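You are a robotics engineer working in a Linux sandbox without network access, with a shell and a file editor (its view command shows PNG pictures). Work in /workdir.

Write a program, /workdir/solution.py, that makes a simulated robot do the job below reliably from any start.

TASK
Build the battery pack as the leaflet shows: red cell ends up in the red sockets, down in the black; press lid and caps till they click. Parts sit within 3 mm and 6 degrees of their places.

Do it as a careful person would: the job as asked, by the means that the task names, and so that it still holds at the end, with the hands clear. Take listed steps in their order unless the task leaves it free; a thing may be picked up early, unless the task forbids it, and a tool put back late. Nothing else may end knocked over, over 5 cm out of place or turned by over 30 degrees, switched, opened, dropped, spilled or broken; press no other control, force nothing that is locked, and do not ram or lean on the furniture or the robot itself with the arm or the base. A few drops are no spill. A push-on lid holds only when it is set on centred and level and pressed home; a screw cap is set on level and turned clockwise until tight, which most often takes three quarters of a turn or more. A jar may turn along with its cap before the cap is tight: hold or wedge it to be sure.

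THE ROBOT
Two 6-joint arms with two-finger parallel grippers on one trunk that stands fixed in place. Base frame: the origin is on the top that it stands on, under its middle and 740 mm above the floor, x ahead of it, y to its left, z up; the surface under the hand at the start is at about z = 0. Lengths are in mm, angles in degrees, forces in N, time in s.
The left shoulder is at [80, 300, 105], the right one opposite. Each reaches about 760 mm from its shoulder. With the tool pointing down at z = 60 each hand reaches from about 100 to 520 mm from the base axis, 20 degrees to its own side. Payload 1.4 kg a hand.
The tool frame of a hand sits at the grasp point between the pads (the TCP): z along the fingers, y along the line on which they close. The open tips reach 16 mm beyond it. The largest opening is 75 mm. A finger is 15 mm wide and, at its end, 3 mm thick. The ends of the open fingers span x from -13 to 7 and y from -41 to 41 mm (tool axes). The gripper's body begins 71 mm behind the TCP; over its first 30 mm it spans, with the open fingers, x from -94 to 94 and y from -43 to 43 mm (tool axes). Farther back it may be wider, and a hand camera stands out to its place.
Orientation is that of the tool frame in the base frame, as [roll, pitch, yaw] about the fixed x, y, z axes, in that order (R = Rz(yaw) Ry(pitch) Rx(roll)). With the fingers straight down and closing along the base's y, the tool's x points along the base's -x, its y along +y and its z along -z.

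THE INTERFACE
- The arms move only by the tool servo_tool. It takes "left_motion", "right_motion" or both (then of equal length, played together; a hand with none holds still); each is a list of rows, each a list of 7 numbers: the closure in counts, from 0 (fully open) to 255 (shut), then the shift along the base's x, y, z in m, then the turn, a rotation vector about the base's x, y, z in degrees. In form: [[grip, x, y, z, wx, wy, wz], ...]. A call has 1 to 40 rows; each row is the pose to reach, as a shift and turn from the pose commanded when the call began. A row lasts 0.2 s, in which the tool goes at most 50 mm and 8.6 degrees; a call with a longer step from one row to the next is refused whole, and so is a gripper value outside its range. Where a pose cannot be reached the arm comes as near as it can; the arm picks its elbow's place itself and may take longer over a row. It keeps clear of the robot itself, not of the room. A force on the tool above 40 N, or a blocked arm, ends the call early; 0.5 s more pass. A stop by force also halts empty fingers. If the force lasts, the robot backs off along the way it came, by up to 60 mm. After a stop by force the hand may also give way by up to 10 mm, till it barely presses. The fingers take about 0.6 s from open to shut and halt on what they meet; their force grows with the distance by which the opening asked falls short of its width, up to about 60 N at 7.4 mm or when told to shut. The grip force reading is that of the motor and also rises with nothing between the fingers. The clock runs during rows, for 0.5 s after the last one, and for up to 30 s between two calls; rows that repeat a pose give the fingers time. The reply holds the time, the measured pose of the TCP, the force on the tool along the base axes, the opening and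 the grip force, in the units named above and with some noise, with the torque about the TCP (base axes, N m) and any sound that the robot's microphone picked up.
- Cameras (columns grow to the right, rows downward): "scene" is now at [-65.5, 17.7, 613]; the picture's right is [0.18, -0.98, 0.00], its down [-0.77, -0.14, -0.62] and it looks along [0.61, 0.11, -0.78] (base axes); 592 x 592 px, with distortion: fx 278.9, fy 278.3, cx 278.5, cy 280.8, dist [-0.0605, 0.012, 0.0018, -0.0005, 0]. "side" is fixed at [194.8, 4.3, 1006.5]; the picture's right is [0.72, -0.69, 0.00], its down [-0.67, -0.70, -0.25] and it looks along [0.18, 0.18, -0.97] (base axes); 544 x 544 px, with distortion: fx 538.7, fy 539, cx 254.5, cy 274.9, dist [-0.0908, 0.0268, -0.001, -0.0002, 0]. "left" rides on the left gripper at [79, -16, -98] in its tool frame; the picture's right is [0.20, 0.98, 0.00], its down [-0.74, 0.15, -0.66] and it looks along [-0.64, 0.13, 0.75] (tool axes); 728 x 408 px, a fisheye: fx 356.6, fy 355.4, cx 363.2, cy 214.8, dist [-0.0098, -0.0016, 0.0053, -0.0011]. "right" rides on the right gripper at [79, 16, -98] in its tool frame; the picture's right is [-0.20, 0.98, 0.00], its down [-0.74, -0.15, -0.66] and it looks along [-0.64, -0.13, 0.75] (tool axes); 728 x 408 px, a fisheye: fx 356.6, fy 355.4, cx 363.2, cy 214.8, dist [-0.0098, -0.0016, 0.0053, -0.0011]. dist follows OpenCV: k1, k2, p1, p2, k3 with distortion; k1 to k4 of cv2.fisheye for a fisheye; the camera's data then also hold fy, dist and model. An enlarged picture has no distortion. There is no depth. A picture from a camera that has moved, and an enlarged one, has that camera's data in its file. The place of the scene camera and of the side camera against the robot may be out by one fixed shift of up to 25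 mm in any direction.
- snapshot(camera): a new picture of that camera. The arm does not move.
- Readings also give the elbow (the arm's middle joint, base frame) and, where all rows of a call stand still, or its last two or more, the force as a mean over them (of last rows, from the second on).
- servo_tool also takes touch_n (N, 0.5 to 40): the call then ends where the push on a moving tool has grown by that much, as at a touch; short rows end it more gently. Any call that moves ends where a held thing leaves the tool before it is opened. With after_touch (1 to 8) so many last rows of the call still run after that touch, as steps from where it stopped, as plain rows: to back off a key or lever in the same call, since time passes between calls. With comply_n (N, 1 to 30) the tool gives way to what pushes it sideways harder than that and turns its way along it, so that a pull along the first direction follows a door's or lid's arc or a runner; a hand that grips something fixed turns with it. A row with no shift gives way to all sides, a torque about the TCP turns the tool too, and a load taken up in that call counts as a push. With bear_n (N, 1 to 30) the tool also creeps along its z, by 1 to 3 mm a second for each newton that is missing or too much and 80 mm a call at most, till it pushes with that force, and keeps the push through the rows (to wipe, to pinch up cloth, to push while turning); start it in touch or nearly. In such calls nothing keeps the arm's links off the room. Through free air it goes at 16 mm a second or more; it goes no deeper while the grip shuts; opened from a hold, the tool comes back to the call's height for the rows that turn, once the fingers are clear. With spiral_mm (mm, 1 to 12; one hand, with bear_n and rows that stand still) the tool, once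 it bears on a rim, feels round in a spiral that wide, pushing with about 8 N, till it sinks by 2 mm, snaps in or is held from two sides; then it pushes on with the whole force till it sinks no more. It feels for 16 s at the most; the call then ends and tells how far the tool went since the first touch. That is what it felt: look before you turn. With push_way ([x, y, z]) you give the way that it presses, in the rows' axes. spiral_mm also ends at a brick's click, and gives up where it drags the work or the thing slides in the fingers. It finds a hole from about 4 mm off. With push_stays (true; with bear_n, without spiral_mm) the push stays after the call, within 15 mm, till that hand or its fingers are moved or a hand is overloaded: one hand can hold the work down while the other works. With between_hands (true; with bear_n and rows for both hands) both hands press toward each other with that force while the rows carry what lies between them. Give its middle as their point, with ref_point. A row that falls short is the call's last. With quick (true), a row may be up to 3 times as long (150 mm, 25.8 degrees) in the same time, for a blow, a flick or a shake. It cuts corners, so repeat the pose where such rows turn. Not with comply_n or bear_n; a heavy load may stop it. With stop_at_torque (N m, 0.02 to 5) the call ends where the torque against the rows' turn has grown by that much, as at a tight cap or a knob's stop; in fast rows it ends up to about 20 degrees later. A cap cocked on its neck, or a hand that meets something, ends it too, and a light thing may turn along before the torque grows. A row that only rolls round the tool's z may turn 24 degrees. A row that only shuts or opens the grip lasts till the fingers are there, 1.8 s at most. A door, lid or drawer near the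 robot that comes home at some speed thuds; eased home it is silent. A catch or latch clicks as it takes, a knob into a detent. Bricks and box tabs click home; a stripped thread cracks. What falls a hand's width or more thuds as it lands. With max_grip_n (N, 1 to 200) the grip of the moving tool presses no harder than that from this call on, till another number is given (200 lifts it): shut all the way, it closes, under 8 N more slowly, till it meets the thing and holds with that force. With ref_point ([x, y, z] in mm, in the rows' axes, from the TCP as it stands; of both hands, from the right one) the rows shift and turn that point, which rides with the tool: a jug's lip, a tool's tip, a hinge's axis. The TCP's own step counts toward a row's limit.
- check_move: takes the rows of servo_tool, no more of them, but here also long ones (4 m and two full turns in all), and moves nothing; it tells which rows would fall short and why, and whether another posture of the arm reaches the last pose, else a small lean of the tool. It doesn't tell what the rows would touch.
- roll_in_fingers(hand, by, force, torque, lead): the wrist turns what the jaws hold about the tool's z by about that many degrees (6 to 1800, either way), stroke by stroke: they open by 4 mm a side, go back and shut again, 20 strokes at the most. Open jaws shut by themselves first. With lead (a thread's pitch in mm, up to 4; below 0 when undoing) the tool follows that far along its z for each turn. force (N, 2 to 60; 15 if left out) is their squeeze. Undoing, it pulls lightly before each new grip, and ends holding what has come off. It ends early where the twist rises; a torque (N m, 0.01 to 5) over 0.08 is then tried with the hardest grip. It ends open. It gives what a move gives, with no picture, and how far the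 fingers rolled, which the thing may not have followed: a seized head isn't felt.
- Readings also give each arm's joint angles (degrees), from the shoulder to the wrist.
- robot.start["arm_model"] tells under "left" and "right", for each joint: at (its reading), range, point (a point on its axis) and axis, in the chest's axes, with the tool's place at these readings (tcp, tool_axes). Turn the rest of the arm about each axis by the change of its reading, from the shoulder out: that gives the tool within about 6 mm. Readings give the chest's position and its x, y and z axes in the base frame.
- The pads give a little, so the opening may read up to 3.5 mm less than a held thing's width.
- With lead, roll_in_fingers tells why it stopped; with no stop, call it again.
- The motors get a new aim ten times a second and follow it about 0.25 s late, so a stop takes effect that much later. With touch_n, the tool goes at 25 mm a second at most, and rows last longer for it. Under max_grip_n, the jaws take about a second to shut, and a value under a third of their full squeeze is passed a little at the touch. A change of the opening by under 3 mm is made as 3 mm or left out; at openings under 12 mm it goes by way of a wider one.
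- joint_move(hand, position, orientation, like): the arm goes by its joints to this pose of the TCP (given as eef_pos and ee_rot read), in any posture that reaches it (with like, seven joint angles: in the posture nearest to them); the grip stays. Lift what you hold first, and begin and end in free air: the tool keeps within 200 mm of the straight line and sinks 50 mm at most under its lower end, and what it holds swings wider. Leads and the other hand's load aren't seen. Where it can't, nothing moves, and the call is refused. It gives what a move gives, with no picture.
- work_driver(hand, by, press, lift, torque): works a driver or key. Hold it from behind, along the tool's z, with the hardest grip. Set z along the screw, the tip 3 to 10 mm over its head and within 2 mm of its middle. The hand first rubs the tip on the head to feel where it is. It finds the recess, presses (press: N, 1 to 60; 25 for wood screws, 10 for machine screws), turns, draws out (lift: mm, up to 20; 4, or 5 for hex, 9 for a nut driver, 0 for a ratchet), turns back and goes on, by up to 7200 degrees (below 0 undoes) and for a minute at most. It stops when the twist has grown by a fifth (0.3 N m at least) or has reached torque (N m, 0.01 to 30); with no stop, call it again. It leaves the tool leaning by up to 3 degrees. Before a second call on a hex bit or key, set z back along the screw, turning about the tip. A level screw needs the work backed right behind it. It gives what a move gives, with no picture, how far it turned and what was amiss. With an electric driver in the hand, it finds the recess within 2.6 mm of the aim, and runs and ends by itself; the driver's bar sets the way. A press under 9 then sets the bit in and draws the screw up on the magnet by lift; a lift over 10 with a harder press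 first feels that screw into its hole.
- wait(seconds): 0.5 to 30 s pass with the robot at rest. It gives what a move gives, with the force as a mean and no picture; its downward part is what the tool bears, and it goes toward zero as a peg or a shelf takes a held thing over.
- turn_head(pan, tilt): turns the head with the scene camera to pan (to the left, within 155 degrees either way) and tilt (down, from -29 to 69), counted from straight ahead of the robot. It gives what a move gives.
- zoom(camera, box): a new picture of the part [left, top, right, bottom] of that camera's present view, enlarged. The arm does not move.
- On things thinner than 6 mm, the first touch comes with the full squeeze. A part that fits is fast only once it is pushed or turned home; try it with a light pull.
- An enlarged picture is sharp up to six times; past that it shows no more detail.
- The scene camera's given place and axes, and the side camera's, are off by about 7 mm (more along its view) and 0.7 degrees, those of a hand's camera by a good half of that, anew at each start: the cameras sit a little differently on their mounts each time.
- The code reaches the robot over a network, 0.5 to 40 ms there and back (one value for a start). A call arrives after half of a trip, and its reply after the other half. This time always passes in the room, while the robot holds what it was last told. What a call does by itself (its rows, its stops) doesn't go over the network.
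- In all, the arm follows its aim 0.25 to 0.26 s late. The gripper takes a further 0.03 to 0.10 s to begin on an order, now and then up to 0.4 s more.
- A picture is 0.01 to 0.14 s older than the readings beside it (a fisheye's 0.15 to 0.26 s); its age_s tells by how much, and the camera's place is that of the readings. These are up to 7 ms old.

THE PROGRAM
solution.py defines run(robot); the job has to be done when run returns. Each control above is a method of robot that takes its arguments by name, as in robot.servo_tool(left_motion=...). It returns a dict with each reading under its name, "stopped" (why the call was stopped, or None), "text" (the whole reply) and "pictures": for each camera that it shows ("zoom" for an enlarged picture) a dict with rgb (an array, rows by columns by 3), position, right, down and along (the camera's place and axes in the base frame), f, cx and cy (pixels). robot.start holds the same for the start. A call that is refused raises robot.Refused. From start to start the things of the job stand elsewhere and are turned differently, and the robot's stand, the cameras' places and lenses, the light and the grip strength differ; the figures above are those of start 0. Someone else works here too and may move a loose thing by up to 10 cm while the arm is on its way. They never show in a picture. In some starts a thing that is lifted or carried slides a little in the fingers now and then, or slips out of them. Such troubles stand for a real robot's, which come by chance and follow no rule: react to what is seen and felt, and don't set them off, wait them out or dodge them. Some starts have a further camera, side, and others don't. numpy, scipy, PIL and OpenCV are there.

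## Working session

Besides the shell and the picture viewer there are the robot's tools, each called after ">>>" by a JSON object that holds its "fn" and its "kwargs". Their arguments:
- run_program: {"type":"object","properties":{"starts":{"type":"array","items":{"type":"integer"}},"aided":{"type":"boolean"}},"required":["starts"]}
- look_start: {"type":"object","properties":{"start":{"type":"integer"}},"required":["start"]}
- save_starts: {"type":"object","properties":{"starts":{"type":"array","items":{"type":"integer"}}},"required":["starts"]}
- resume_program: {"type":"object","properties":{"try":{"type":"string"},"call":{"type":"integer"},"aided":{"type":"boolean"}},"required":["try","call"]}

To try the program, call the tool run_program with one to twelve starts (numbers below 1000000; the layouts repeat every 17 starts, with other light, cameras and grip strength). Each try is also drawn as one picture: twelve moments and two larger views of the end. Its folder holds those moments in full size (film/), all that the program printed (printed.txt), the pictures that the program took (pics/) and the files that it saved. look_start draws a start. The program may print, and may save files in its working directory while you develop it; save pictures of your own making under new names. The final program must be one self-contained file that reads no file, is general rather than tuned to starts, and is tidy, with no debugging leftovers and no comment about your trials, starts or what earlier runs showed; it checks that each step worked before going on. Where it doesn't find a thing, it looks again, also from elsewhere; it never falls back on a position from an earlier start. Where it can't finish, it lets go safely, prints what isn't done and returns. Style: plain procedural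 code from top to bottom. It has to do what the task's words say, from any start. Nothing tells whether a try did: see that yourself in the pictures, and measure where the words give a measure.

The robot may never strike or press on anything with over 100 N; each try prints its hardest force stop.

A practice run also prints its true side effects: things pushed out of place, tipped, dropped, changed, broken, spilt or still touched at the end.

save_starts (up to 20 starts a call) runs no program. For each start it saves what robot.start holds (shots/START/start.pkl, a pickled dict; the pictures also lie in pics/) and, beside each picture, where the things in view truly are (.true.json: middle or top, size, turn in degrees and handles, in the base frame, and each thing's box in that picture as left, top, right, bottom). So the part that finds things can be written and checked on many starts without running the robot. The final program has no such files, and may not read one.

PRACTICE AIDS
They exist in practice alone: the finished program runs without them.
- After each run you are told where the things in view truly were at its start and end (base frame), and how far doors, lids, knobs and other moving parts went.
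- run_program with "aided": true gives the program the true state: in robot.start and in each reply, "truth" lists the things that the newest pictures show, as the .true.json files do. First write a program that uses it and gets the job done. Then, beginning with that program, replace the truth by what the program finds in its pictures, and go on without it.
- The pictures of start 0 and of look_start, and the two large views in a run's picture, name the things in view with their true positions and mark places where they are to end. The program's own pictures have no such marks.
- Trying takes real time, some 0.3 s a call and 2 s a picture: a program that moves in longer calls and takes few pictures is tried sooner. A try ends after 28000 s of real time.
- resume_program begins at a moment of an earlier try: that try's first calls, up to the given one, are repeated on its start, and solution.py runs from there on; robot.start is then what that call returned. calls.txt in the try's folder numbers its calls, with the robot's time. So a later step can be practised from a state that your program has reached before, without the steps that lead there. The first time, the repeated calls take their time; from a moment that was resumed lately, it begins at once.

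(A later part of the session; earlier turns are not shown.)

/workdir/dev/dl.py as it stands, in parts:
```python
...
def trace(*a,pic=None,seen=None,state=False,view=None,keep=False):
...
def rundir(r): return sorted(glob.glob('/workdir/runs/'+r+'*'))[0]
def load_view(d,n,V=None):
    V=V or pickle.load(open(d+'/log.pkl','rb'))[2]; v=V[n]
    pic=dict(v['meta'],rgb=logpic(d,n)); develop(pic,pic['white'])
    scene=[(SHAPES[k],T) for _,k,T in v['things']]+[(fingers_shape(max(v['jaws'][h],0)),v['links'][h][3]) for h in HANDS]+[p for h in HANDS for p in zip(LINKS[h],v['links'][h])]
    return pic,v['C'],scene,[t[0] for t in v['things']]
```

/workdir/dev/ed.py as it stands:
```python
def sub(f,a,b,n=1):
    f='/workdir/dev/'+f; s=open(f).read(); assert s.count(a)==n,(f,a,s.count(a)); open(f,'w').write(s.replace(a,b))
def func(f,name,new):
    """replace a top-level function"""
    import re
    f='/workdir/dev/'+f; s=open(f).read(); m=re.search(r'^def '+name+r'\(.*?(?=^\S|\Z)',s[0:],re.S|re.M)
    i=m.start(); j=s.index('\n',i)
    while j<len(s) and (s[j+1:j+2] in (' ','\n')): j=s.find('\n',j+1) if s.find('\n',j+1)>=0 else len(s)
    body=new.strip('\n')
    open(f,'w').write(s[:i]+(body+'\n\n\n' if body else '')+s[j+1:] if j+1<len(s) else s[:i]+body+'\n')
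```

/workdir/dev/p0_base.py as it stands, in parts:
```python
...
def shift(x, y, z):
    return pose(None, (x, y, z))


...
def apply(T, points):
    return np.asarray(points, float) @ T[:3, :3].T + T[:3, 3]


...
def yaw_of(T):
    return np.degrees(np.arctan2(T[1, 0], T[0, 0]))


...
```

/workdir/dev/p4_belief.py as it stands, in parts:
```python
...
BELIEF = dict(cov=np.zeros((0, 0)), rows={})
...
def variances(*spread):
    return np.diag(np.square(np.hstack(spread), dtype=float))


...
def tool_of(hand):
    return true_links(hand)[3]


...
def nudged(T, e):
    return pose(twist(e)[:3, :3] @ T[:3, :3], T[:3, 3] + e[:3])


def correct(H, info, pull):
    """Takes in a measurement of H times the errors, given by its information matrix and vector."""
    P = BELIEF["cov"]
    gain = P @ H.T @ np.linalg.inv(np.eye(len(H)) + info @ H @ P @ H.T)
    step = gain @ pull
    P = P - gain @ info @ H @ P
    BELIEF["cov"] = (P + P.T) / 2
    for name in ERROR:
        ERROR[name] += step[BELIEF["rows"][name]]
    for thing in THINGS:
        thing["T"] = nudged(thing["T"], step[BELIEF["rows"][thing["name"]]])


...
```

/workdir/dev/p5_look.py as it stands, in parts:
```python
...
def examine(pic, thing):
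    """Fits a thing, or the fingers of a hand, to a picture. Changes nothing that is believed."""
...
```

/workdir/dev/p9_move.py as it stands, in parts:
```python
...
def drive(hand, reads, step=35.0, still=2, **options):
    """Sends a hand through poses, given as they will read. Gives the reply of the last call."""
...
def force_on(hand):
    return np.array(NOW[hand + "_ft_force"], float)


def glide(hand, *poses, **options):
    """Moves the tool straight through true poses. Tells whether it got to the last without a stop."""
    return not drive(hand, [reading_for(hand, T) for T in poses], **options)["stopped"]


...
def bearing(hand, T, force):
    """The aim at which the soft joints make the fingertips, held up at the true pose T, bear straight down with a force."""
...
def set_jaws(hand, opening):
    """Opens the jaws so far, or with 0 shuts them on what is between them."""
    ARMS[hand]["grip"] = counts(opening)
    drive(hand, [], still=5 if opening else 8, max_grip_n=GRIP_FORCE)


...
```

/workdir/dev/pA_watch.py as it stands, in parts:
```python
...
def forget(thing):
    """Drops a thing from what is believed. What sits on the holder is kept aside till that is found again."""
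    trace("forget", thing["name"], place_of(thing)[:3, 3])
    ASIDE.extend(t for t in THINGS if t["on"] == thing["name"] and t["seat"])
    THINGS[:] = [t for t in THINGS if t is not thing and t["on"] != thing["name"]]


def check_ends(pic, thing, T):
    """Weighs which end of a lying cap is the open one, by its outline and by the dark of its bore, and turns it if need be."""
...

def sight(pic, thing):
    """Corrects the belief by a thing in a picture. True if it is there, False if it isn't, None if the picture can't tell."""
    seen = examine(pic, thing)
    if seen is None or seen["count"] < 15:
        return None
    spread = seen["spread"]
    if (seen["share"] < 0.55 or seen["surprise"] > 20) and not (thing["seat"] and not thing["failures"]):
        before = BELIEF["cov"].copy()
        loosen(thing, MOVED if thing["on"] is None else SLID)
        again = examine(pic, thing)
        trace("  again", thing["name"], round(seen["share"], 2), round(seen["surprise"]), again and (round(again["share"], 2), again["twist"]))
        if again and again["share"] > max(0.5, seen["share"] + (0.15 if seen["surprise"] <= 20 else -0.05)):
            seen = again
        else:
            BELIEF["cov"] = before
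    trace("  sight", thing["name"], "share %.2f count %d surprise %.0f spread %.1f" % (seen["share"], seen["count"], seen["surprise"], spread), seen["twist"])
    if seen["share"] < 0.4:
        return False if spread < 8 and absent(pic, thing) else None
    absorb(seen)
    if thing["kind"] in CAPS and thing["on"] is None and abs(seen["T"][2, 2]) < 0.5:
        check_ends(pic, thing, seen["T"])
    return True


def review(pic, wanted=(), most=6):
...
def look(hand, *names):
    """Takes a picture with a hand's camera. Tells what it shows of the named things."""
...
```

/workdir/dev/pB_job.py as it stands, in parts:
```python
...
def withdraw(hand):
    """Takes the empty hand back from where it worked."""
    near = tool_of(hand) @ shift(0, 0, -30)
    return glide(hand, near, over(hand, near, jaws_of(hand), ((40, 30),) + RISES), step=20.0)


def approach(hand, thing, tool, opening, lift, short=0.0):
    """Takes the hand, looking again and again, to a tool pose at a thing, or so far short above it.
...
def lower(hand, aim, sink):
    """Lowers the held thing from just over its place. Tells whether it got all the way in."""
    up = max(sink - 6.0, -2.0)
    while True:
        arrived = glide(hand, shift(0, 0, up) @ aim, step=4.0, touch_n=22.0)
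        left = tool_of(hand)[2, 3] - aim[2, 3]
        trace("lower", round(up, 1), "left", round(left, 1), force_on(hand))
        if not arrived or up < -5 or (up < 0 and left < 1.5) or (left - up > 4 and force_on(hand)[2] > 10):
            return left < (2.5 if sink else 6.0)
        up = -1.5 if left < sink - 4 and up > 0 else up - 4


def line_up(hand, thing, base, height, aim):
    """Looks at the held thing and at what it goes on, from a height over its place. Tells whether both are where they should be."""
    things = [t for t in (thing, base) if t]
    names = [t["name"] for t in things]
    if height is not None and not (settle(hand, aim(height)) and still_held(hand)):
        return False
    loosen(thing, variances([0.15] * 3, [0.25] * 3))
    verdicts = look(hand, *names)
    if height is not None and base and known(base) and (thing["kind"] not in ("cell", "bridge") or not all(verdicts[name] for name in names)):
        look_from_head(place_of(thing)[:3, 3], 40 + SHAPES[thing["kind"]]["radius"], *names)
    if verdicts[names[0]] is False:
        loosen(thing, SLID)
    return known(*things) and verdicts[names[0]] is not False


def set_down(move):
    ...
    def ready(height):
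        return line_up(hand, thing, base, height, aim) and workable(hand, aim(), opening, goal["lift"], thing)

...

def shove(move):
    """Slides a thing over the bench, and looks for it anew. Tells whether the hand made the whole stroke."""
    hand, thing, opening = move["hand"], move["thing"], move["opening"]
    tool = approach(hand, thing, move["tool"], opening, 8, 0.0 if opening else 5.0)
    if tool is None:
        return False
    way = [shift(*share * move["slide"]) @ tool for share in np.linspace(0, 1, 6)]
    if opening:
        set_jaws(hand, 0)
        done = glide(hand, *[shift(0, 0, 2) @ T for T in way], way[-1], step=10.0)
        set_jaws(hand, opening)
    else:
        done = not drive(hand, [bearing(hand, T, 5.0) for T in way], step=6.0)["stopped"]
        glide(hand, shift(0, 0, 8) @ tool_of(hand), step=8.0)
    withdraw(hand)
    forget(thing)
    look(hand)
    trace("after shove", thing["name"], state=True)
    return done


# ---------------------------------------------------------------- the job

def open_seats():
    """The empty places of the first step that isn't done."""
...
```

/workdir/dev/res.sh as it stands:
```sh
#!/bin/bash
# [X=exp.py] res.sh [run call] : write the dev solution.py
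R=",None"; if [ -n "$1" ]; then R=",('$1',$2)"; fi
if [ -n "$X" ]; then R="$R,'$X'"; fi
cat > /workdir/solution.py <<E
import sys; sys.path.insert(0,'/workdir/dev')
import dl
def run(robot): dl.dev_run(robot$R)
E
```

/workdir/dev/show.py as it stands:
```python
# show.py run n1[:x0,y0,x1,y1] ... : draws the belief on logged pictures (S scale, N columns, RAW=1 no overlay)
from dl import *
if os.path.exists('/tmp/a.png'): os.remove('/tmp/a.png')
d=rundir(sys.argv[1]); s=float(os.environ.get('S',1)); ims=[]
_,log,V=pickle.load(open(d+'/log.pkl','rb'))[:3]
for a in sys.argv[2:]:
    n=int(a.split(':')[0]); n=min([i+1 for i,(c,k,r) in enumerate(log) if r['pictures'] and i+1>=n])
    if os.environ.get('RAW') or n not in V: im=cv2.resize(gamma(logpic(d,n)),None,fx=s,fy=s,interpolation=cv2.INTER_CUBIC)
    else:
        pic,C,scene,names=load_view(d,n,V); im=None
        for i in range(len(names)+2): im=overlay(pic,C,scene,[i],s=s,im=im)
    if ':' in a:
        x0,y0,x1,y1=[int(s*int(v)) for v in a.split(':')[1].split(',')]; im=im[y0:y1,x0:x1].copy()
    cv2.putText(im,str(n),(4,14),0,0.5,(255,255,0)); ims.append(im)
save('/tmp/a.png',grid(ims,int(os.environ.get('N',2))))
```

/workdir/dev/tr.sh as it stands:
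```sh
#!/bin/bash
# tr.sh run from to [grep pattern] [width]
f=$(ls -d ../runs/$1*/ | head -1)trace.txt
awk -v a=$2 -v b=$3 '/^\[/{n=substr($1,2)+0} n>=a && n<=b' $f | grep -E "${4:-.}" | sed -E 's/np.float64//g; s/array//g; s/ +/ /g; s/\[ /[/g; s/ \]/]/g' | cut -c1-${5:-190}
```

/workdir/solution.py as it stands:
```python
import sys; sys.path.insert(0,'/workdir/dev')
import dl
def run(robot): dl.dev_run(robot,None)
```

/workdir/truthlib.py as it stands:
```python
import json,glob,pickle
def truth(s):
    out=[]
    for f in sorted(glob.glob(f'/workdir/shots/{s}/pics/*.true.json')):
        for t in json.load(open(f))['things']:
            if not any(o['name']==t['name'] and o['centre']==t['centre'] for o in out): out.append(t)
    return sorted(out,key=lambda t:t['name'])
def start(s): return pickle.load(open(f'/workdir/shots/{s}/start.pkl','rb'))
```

```bash
cd /workdir/dev; ./tr.sh 022_start46 414 470 "drive|MOVE|TRUTH|forget|absent|sight stand" 200 | head -70
```

```text
[414] sight stand share 0.82 count 43 surprise 1 spread 2.6 [-0.12 0.26 -0.19 -0.17 -0.29 0.03]
 TRUTH bridge 4 err [-0. -0.3 -0.4] true [363.0, 38.0, 75.0] tilt 0
[414] MOVE left bridge 2 None [779.07 96.37 0.05] slide [-51.96 -30. 0.] tilt 60
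[415] drive left rows 8 off [-0. -0.4 -0.06] [0.42 -0.3 0.74] F [-0.6 -0.5 0.3] w 0.0 {'max_grip_n': 30.0} 
[418] drive right rows 54 off [-0.08 -0.06 -0.3] [0.81 0.27 0.64] F [1. -0.2 0.5] w 36.1 
[420] drive left rows 44 off [0.69 -0.16 0.34] [-0.41 0.79 0.45] F [-4.8 2.2 0.] w 0.0 
[422] drive left rows 3 off [0.18 -0.12 0.19] [0.17 -0.21 2.98] F [0.5 -0.2 1.3] w 0.0 
[424] drive left rows 3 off [0.04 -0.13 0.21] [-0.02 -1.21 2.86] F [-5.2 1. -0.2] w 0.0 
 TRUTH bridge 2 err [2.1 -2.4 -0.9] true [762.0, 102.0, 12.0] tilt 0
[426] drive left rows 3 off [0.04 0.06 -0.04] [1.94 1.08 0.8] F [-4.6 1. 1.] w 0.0 
[427] drive left rows 3 off [0.13 0.25 -0.03] [-0.95 0.76 -2.99] F [5.5 -1.9 -0.6] w 0.0 
[428] drive left rows 3 off [0.02 -0.12 -0.16] [0.1 -0.63 0.06] F [-1.8 0.7 -1.5] w 0.0 
[429] drive left rows 3 off [0.03 -0.11 -0.04] [0.3 0.66 -0.03] F [2.9 -0.4 0.2] w 0.0 
[430] drive left rows 6 off [-0.05 -0.3 0.16] [0.07 0.03 2.96] F [-5.5 1.6 1.1] w 0.0 {'touch_n': 20.0} 
[431] drive left rows 17 off [-0.21 -0.46 -0.06] [1.14 -0.78 1.19] F [5.8 -1.4 -1.1] w 0.0 
[432] drive left rows 4 off [-0. -0.2 -0.01] [-0.12 -0.54 -1.09] F [4.7 -1.8 -0.8] w 0.0 
[433] drive left rows 5 off [0.04 -0.33 -0.21] [0.62 -0.7 0.71] F [3.8 -1.4 -1.1] w 0.0 
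[433] forget bridge 2 [779.33 96.39 0.06]
[434] sight stand share 0.93 count 35 surprise 1 spread 1.4 [-0.12 -0.16 0.22 0.3 0.17 -0.16]
 TRUTH bridge 2 err [2.8 -2.3 -0.9] true [751.0, 100.0, 12.0] tilt 0
[434] MOVE left bridge 2 None [769.04 94.44 0.06] slide [-120.74 32.35 0.] tilt 60
[436] drive left rows 26 off [-0.02 -0.41 -0.02] [0.82 -0.52 2.29] F [-5. 1.8 -0.7] w 0.0 
[438] drive left rows 3 off [-0.19 -0.19 0.05] [0.86 0.6 2.55] F [0.8 0. 2.1] w 0.0 
[440] drive left rows 3 off [-0.01 -0.33 -0.] [0.79 -0.88 2.45] F [-4.5 1.3 0.5] w 0.0 
 TRUTH bridge 2 err [2.5 -2.5 -0.8] true [751.0, 100.0, 12.0] tilt 0
[442] drive left rows 3 off [-0.06 -0.28 0.07] [0.55 -0.04 1.22] F [0. -0.4 0.9] w 0.0 
[443] drive left rows 3 off [-0.05 -0.17 0.09] [0.53 0.56 0.09] F [0.6 -0.5 0.6] w 0.0 
[444] drive left rows 6 off [-0.17 -0.43 0.22] [0.93 1.25 0.41] F [-5.3 2. 0.1] w 0.0 {'touch_n': 20.0} 
[446] drive left rows 32 off [-0.31 -0.4 0.08] [2.38 0.78 0.02] F [4.5 -2.1 -1.] w 0.0 
[447] drive left rows 4 off [0.02 0.09 0.12] [0.97 0.87 -2.76] F [0.4 -0.4 -1.8] w 0.0 
[448] drive left rows 6 off [-0.06 -0.05 -0.2] [-0.32 2.12 -2.57] F [-0.1 1. -1.7] w 0.0 
[448] forget bridge 2 [768.64 94.32 0.16]
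[449] sight stand share 0.00 count 280 surprise 6 spread 1.4 [1.93 -0.04 0.78 0. -0.08 -0.1]
[449] absent? stand 0.2
[449] sight stand share 0.00 count 198 surprise 6 spread 1.0 [1.34 0.33 -0.31 -0.03 0.12 0.08]
[449] absent? stand 0.19
[449] forget stand [586.17 128.52 -0.35]
 TRUTH bridge 2 err [1.7 -2. -0.9] true [703.0, 113.0, 12.0] tilt 0
[449] MOVE left bridge 2 None [719.9 107.75 0.1] slide [-86.93 23.29 0.] tilt 45
[452] drive left rows 56 off [-0.05 0.03 0.23] [-0.87 2.94 -0.99] F [5.7 -2.1 0.4] w 0.0 
[453] sight stand share 0.78 count 84 surprise 8 spread 1.8 [0.64 -1.54 -2.75 -0.17 -0.13 0.16]
[454] drive left rows 3 off [-0.05 0.39 0.35] [0.27 2.43 -0.59] F [-4.1 2.1 -0.7] w 0.0 
[456] drive left rows 3 off [-0.06 -0.02 -0.06] [1.18 1.26 0.83] F [4. -1.5 1.4] w 0.0 
 TRUTH bridge 2 err [1.7 -1.8 -0.6] true [703.0, 113.0, 12.0] tilt 0
[458] drive left rows 3 off [-0.12 -0.11 -0.08] [1.24 0.25 -0.08] F [-4.2 1.8 -0.6] w 0.0 
[459] drive left rows 3 off [-0.09 0.1 -0.1] [0.15 0.35 -1.77] F [3. -1. -0.7] w 0.0 
[460] drive left rows 3 off [-0.04 0.18 -0.2] [-1.11 -0.15 -1.73] F [2.6 -1.4 -0.1] w 0.0 
[461] drive left rows 3 off [0.29 -0.23 0.2] [0.67 -0.24 1.73] F [-4.1 1.4 -0.4] w 0.0 
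[462] drive left rows 6 off [0.34 -0.15 0.19] [-0.22 0.5 2.98] F [-4.6 2.3 -0.1] w 0.0 {'touch_n': 20.0} 
[464] drive left rows 26 off [-0.25 -3.44 -0.09] [10.38 -3.67 13.12] F [3.5 -1.1 2.] w 0.0 
[465] drive left rows 5 off [0.17 -0.1 0.1] [0.08 -0.33 0.33] F [-1.8 0.4 -0.6] w 0.0 
[466] drive left rows 5 off [0.1 -0.09 0.1] [-1.64 -0.03 -0.12] F [1.4 -0.3 -0.7] w 0.0 
[466] forget bridge 2 [719.8 107.97 0.4]
[467] sight stand share 0.70 count 238 surprise 10 spread 1.4 [1.73 1.63 0.68 0.53 0.14 0.16]
 TRUTH bridge 2 err [1. -1.8 -0.9] true [623.0, 133.0, 12.0] tilt 0
[467] MOVE left bridge 2 None [639.06 127.95 0.09] -> bridge at (-51, 0) [344.12 35.12 63.09] tilt 40 40 grasp [-6.43 0. 30.36]
[468] drive left rows 5 off [0.1 -0.09 0.1] [-1.64 -0.33 0.18] F [-0.3 -0.8 -2.5] w 39.9 {'max_grip_n': 30.0} 
[470] drive left rows 39 off [0.36 0.07 -0.09] [-0.89 -0.58 2.97] F [-1.8 -0.9 0.5] w 39.9 
```

```bash
cd /workdir/dev; ./tr.sh 022_start46 503 541 "drive|MOVE|TRUTH|forget|absent|guess" 200 | head -60; OMP_NUM_THREADS=1 N=2 python show.py 022_start46 425 434 449 520
```

```text
 TRUTH bridge 2 err [0.1 0.4 -0.3] true [329.0, 38.0, 75.0] tilt 0
[503] MOVE left board None [679.4 185.4 6.49] slide [-17.5 -30.31 0.] tilt 45
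[504] drive left rows 8 off [-0.15 0.24 0.18] [0.1 -0.62 0.04] F [0.2 0.2 -0.7] w 0.0 {'max_grip_n': 30.0} 
[506] drive left rows 27 off [-0.07 -0.03 0.07] [0. -0.35 2.11] F [-3. 0.1 0.5] w 0.0 
[508] drive left rows 3 off [-0. 0. -0.16] [0.44 -0.88 1.09] F [-0.4 -0.8 1.] w 0.0 
[510] drive left rows 3 off [0.02 -0.04 -0.05] [0.69 -1.95 1.] F [-5.4 0.1 -0.6] w 0.0 
 TRUTH board err [2.4 -1.3 -0.5] true [689.0, 183.0, 7.0] tilt 90
[512] drive left rows 3 off [0.02 0.09 0.08] [1.05 1.54 0.66] F [0. 0.6 1.6] w 0.0 
[513] drive left rows 3 off [0.02 0.19 -0.02] [-0.25 0.44 -1.04] F [2.7 -0.3 0.4] w 0.0 
[514] drive left rows 3 off [0.02 -0.01 -0.03] [0.86 0.01 0.16] F [-2.9 0.4 -1.] w 0.0 
[515] drive left rows 3 off [0.02 0.1 0.07] [-0.29 0.67 -1.28] F [2.3 0.3 0.5] w 0.0 
[516] drive left rows 6 off [0.03 -0.09 0.21] [-0.39 0.8 1.26] F [0.4 0.2 0.6] w 0.0 {'touch_n': 20.0} 
[517] drive left rows 16 off [-0.66 -1.22 0.04] [2.78 -0.47 2.14] F [5.7 -1.5 -0.8] w 0.0 
[518] drive left rows 4 off [-0.1 -0.2 0.1] [-1.51 1.07 -1.18] F [2.9 -0.3 -0.7] w 0.0 
[519] drive left rows 5 off [-0.03 -0.04 -0.2] [-0.88 0.47 -3.55] F [0. 0.3 -2.4] w 0.0 
[519] forget board [679.42 185.45 6.5]
 TRUTH board none
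[522] drive left rows 33 off [-0.27 0.2 0.25] [-0.98 0.1 -0.56] F [0.8 1. -1.9] w 0.0 
[524] guess board [240.96 462.15 7.05] area [1303.58 1213.08] edges [0. 0.01] colour [0.63 0.57] shown [1. 1.]
[524] guess board [265.22 424.24 7.06] area [1155.68] edges [0.] colour [0.59] shown [0.88]
[524] guess board [244.89 459.67 7.05] area [1034.16] edges [0.] colour [0.52] shown [1.]
[524] guess board [257.42 499.53 56.] area [1022.35 1008.82] edges [0. 0.] colour [0.71 0.74] shown [1. 1.]
[524] guess board [247.51 495.25 56.11] area [924.03 891.05] edges [0. 0.] colour [0.67 0.64] shown [1. 1.]
[525] guess board [681.61 187.22 7.1] area [1133.68 765.76 596.39] edges [0.72 0.31 0.26] colour [0.73 0.43 0.33] shown [1. 1. 1.]
 TRUTH 
 TRUTH 
[525] MOVE left board None [681.8 187.37 6.96] slide [-77.94 -45. 0.] tilt 45
[527] drive left rows 50 off [-0.45 -0.48 0.26] [-0.96 0.12 1.03] F [0. 0.6 1.4] w 0.0 
[529] drive left rows 3 off [-0.11 -0.05 0.37] [0.13 -0.1 0.46] F [-0.4 -1.6 1.2] w 0.0 
[531] drive left rows 3 off [-0.04 -0.33 0.13] [-0.61 -0.45 0.08] F [-0.5 0.6 0.9] w 0.0 
 TRUTH board err [1.9 -1.7 -0.2] true [692.0, 183.0, 7.0] tilt 90
[533] drive left rows 3 off [0.06 -0.23 0.12] [-0.22 1.39 -0.65] F [-5.2 -0.2 0.3] w 0.0 
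[534] drive left rows 3 off [-0.34 0.07 -0.08] [0.28 0.59 0.75] F [6.8 -1.5 0.2] w 0.0 
[535] drive left rows 3 off [-0.03 0.06 -0.09] [0.38 0.48 -0.25] F [0.5 -0.8 1.1] w 0.0 
[536] drive left rows 3 off [-0.07 0.07 -0.15] [0.07 -0.27 -0.03] F [-1.4 0.4 -0.2] w 0.0 
[537] drive left rows 6 off [-0.07 -0.01 0.05] [0.92 0.3 0.88] F [-6. 1.3 -0.3] w 0.0 {'touch_n': 20.0} 
[538] drive left rows 21 off [-1.14 -3.54 0.64] [10.76 -0.29 12.63] F [5.5 -0.7 3.2] w 0.0 
[539] drive left rows 5 off [-0.1 -0. 0.] [-0.61 0.27 0.03] F [-1.1 1.1 -0.7] w 0.0 
[540] drive left rows 5 off [-0.04 0.06 -0.2] [-0.44 0.91 -1.28] F [0.8 0.2 -1.8] w 0.0 
[540] forget board [682.64 187.26 6.67]
[541] guess board [612.77 150.13 6.76] area [1445.06] edges [0.83] colour [0.63] shown [0.98]
 TRUTH board err [1. -2.6 0.3] true [623.0, 147.0, 7.0] tilt 90
[541] MOVE left board None [612.68 150.02 6.99] -> None [293.55 132. 7.] tilt 41 40 grasp [-11.16 0. 31.57]
```

View /tmp/a.png

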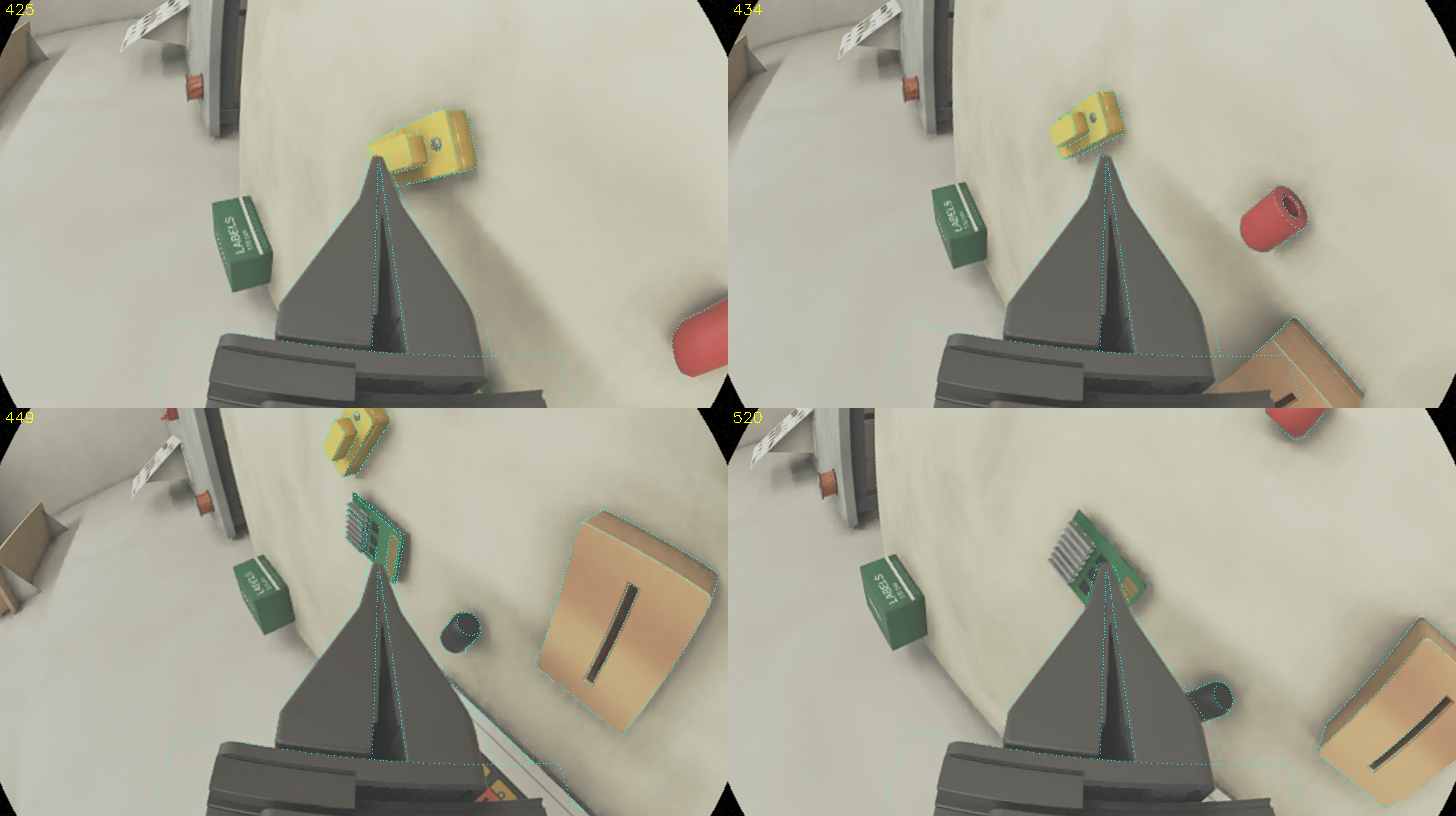

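```bash
cd /workdir/dev; cat > /tmp/q.py <<'E'
import sys; sys.path.insert(0,'/workdir/dev')
from dl import *
d=rundir('022_start46'); _,log,V=pickle.load(open(d+'/log.pkl','rb'))[:3]
for n in sorted(V):
    if 400<n<545:
        th={a:T for a,k,T in V[n]['things']}
        if 'stand' in th: print(n,th['stand'][:3,3]-th['holder'][:3,3],round(yaw_of(th['stand'])),'tool',V[n]['links']['left'][3][:3,3]-th['holder'][:3,3],'heel',apply(V[n]['links']['left'][3],[-94,0,-53])-th['holder'][:3,3])
E
OMP_NUM_THREADS=1 python /tmp/q.py
```

```text
404 [190.99  93.79  -0.42] 0 tool [-72.48 261.47 351.34] heel [-55.44 260.47 457.89]
414 [190.99  93.81  -0.43] 0 tool [-72.51 261.46 351.34] heel [-55.47 260.46 457.9 ]
421 [191.01  93.79  -0.44] 0 tool [344.27  65.39  66.49] heel [297.52 158.43  94.82]
423 [191.01  93.8   -0.44] 0 tool [345.26  60.18  54.64] heel [298.84 153.87  81.33]
425 [191.01  93.8   -0.44] 0 tool [356.13  56.81  47.41] heel [310.01 150.71  73.87]
434 [190.99  93.79  -0.45] 0 tool [287.09  34.22  56.44] heel [243.04 127.67  87.63]
437 [190.99  93.79  -0.45] 0 tool [336.22  63.55  74.93] heel [302.15 154.4  122.16]
439 [190.98  93.79  -0.46] 0 tool [336.08  64.44  55.91] heel [301.93 155.26 103.15]
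441 [190.98  93.8   -0.46] 0 tool [347.82  63.24  48.55] heel [313.68 153.77  96.32]
449 [142.93 107.24  -0.05] 0 tool [208.29 104.88  74.83] heel [177.7  194.31 126.9 ]
453 [143.52 107.35  -0.25] 0 tool [297.06  91.28  79.87] heel [217.99  28.58 118.11]
455 [143.61 107.27  -0.27] 0 tool [298.56  90.92  60.58] heel [219.6   28.19  98.98]
457 [143.66 107.26  -0.27] 0 tool [308.39  86.2   52.35] heel [228.77  23.89  90.06]
467 [143.88 107.56  -0.31] 0 tool [208.67 108.39  84.38] heel [129.23  45.3  121.18]
471 [143.93 107.58  -0.32] 0 tool [225.32 110.2   75.2 ] heel [251.05  81.33 175.95]
473 [143.93 107.59  -0.32] 0 tool [226.2  111.49  54.41] heel [252.    82.7  155.15]
475 [143.94 107.6   -0.33] 0 tool [231.53 108.62  44.34] heel [257.62  80.1  145.09]
485 [143.97 107.47  -0.35] 0 tool [-56.62   1.87 138.67] heel [-20.1    1.3  240.22]
490 [143.98 107.4   -0.37] 0 tool [-56.74  -0.01 109.95] heel [-17.15  -0.57 210.33]
495 [143.99 107.36  -0.38] 0 tool [-56.41   0.52 106.88] heel [-17.39   0.58 207.48]
503 [143.99 107.36  -0.39] 0 tool [-73.74   1.24 136.45] heel [-33.92   1.46 236.74]
507 [144.   107.35  -0.39] 0 tool [294.78 137.67  71.89] heel [257.82 231.75 109.67]
509 [143.99 107.35  -0.39] 0 tool [296.69 138.05  53.83] heel [259.35 232.11  91.27]
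511 [143.99 107.35  -0.39] 0 tool [306.46 137.06  43.81] heel [269.05 231.09  81.28]
520 [143.89 107.29  -0.37] 0 tool [269.63 112.93  58.84] heel [233.65 206.81  98.03]
523 [143.88 107.21  -0.4 ] 0 tool [-74.23 262.6  349.26] heel [-55.49 262.21 455.54]
524 [143.88 107.21  -0.4 ] 0 tool [-74.23 262.6  349.26] heel [-55.49 262.21 455.54]
525 [143.88 107.21  -0.4 ] 0 tool [-74.23 262.6  349.26] heel [-55.49 262.21 455.54]
528 [143.88 107.16  -0.39] 0 tool [296.09 137.32  70.43] heel [258.24 231.41 107.29]
530 [143.9  107.14  -0.38] 0 tool [297.7  137.2   53.29] heel [259.77 231.23  90.23]
532 [143.89 107.15  -0.38] 0 tool [306.89 137.1   43.2 ] heel [269.23 231.3   79.97]
541 [143.87 107.11  -0.38] 0 tool [219.    97.18  73.34] heel [181.27 191.34 110.14]
```

```bash
cd /workdir/dev; cat > /tmp/q.py <<'E'
import sys; sys.path.insert(0,'/workdir/dev')
from dl import *
d=rundir('022_start17'); _,log,V=pickle.load(open(d+'/log.pkl','rb'))[:3]
for n in sorted(V):
    if 544<n<600 or 660<n<690:
        pic,C,scene,names=load_view(d,n,V); i=names.index('lid'); T=scene[i][1]; out=[]
        for x in (0,-8,8):
            scene[i]=(scene[i][0],T@shift(x,0,0)); r=fit(pic,C,scene,[i],scene[i][1],variances([1.]*3,[1.]*3),search=False)
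            out.append(r and (round(r['share'],2),round(r['count']),round(r['twist'][0],1)))
        print(n,pic['camera'],*out)
E
OMP_NUM_THREADS=1 python /tmp/q.py | sed 's/np.float64//g'
```

```text
547 left ((0.92), 181, (0.2)) ((0.84), 184, (0.2)) ((0.81), 186, (0.3))
549 left ((0.94), 180, (0.1)) ((0.83), 196, (0.2)) ((0.82), 188, (0.2))
551 left ((0.9), 177, (0.0)) ((0.78), 186, (0.1)) ((0.79), 186, (0.2))
560 left ((0.88), 152, (0.1)) ((0.91), 143, (0.1)) ((0.84), 158, (0.1))
565 left ((0.85), 153, (0.0)) ((0.92), 153, (0.0)) ((0.8), 159, (0.1))
566 scene ((0.66), 249, (-0.0)) ((0.91), 257, (-0.0)) ((0.61), 251, (-0.0))
571 left ((0.86), 150, (0.1)) ((0.93), 140, (0.1)) ((0.83), 160, (0.2))
572 scene ((0.63), 256, (0.0)) ((0.85), 258, (-0.0)) ((0.59), 242, (0.0))
580 left ((0.87), 158, (0.0)) ((0.92), 159, (0.0)) ((0.81), 163, (0.1))
581 scene ((0.57), 262, (0.0)) ((0.84), 265, (-0.0)) ((0.58), 249, (0.0))
591 left ((0.83), 159, (0.0)) ((0.9), 157, (0.1)) ((0.81), 155, (0.1))
592 scene ((0.63), 261, (-0.0)) ((0.88), 259, (-0.0)) ((0.6), 254, (-0.0))
669 left ((0.85), 141, (0.0)) ((0.89), 152, (-0.0)) ((0.8), 157, (0.1))
671 left ((0.85), 157, (0.0)) ((0.89), 159, (-0.0)) ((0.8), 158, (0.1))
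672 scene ((0.64), 258, (-0.1)) ((0.85), 259, (-0.1)) ((0.61), 250, (-0.0))
677 left ((0.83), 146, (0.1)) ((0.87), 159, (0.0)) ((0.81), 157, (0.1))
678 scene ((0.62), 259, (-0.0)) ((0.85), 265, (-0.0)) ((0.59), 254, (-0.0))
685 left ((0.84), 157, (0.0)) ((0.91), 153, (-0.0)) ((0.8), 152, (0.1))
686 scene ((0.64), 252, (0.0)) ((0.87), 261, (-0.0)) ((0.58), 251, (0.0))
```

```bash
cd /workdir/dev; python - <<'E'
from ed import *
sub('p4_belief.py','''        thing["T"] = nudged(thing["T"], step[BELIEF["rows"][thing["name"]]])
''','''        e, axis = step[BELIEF["rows"][thing["name"]]], thing["T"][:3, 2] * (thing["kind"] in ROUND)
        thing["T"] = nudged(thing["T"], np.r_[e[:3], e[3:] - axis * (axis @ e[3:])])
''')
sub('pA_watch.py','''def sight(pic, thing):''','''def check_slots(pic, lid):
    """The lid's slots are all alike and may have been matched one off: tries it a slot farther either way."""
    poses, shares = [lid["T"] @ shift(x, 0, 0) for x in (0, -8, 8)], [0.03, 0, 0]
    for i, T in enumerate(poses):
        seen = examine(pic, dict(lid, T=T))
        shares[i] += seen["share"] if seen and abs(seen["twist"][0]) < 2 else 0
    trace("  slots", np.round(shares, 2))
    lid["T"] = poses[np.argmax(shares)]


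def sight(pic, thing):''')
sub('pA_watch.py','''        check_ends(pic, thing, seen["T"])
''','''        check_ends(pic, thing, seen["T"])
    if thing["kind"] == "lid" and not thing["seat"]:
        check_slots(pic, thing)
''')
sub('pA_watch.py','''        seen = examine(pic, dict(lid, T=T))
''','''        lid["T"] = T
        seen = examine(pic, lid)
''')
sub('pB_job.py','''(left - up > 4 and force_on(hand)[2] > 10):''','''left - up > (4 if force_on(hand)[2] > 10 else 6):''')
sub('pB_job.py','''(thing["kind"] not in ("cell", "bridge") or not all(verdicts[name] for name in names)):''','''(thorough or not all(verdicts[name] for name in names)):''')
sub('pB_job.py','''def line_up(hand, thing, base, height, aim):''','''def line_up(hand, thing, base, height, aim, thorough):''')
sub('pB_job.py','''        return line_up(hand, thing, base, height, aim) and''','''        thorough = thing["kind"] not in ("cell", "bridge") or height == sink + 3
        return line_up(hand, thing, base, height, aim, thorough) and''')
func('pB_job.py','shove','''def shove(move):
    """Slides a thing over the bench, and looks for it anew. Tells whether the hand made the whole stroke."""
    hand, thing, opening, slide = move["hand"], move["thing"], move["opening"], move["slide"]
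    tool = approach(hand, thing, move["tool"], opening, 8, 0.0 if opening else 5.0)
    if tool is None:
        return False
    way = [shift(*share * slide) @ tool for share in np.linspace(0, 1, int(np.linalg.norm(slide) / 12) + 1)]
    if opening:
        set_jaws(hand, 0)
        done = glide(hand, *[shift(0, 0, 2) @ T for T in way], way[-1], step=10.0)
        set_jaws(hand, opening)
    else:
        for T in way:
            done = not drive(hand, [bearing(hand, T, 9.0)], step=6.0, still=0)["stopped"] and tool_of(hand)[2, 3] > T[2, 3] - 5
            trace("dragging", tool_of(hand)[:3, 3] - T[:3, 3], thing["name"], state=True)
            if not done:
                break
        glide(hand, shift(0, 0, max(T[2, 3] - tool_of(hand)[2, 3], 0) + 8) @ tool_of(hand), step=8.0)
    withdraw(hand)
    forget(thing)
    look(hand)
    trace("after shove", thing["name"], state=True)
    return done
''')
E
./res.sh 022_start46 414; cat ../solution.py
```

```text
import sys; sys.path.insert(0,'/workdir/dev')
import dl
def run(robot): dl.dev_run(robot,('022_start46',414))
```

>>> {"fn": "resume_program", "kwargs": {"try": "022_start46", "call": 414, "aided": true}}

```text
start 46: the program ran to its end; ended at 1729 s after 595 calls; force stops 0; side effects: none; picture: runs/023_start46/film.png
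truly, at the start (base frame, mm): cell holder middle [380.0, 38.0, 48.0], turned 0.0 degrees; pack cell middle [300.0, -147.0, 33.0], turned -124.0 degrees; pack cell middle [171.0, -49.0, 33.0], turned -156.0 degrees; pack cell middle [382.0, 192.0, 33.0], turned 84.0 degrees; pack cell middle [312.0, -92.0, 33.0], turned -180.0 degrees; pack cell middle [85.0, 98.0, 38.0], turned 23.0 degrees; pack cell middle [134.0, 75.0, 38.0], turned 23.0 degrees; pack cell middle [167.0, 89.0, 38.0], turned 23.0 degrees; pack cell middle [184.0, 140.0, 38.0], turned 23.0 degrees; contact bridge middle [762.0, 102.0, 12.0], turned -45.0 degrees; contact bridge middle [628.0, -45.0, 12.0], turned -161.0 degrees; contact bridge middle [442.0, 153.0, 12.0], turned -48.0 degrees; contact bridge middle [500.0, -177.0, 12.0], turned -64.0 degrees; balancer board middle [689.0, 183.0, 7.0], turned -14.0 degrees; pack lid middle [443.0, -70.0, 5.0], turned -7.0 degrees; red terminal cap middle [625.0, 67.0, 9.0], turned 162.0 degrees
truly, at the end (base frame, mm): cell holder middle [380.0, 38.0, 48.0], turned 0.0 degrees; pack cell middle [329.0, 20.0, 40.0], turned -173.0 degrees; pack cell middle [397.0, 20.0, 40.0], turned -88.0 degrees; pack cell middle [431.0, 20.0, 40.0], turned 112.0 degrees; pack cell middle [363.0, 20.0, 40.0], turned 151.0 degrees; pack cell middle [397.0, 56.0, 40.0], turned 92.0 degrees; pack cell middle [329.0, 56.0, 40.0], turned 95.0 degrees; pack cell middle [363.0, 56.0, 40.0], turned 15.0 degrees; pack cell middle [431.0, 56.0, 40.0], turned 74.0 degrees; contact bridge middle [329.0, 38.0, 75.0], turned 0.0 degrees; contact bridge middle [363.0, 38.0, 75.0], turned 179.0 degrees; contact bridge middle [431.0, 38.0, 75.0], turned 0.0 degrees; contact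 bridge middle [397.0, 38.0, 75.0], turned 0.0 degrees; balancer board middle [488.0, 38.0, 35.0], turned 0.0 degrees; pack lid middle [380.0, 38.0, 92.0], turned 0.0 degrees; red terminal cap middle [273.0, 20.0, 36.0], turned 105.0 degrees
The pack is built.
calls 1009 real 1156 clock 1729.3
```

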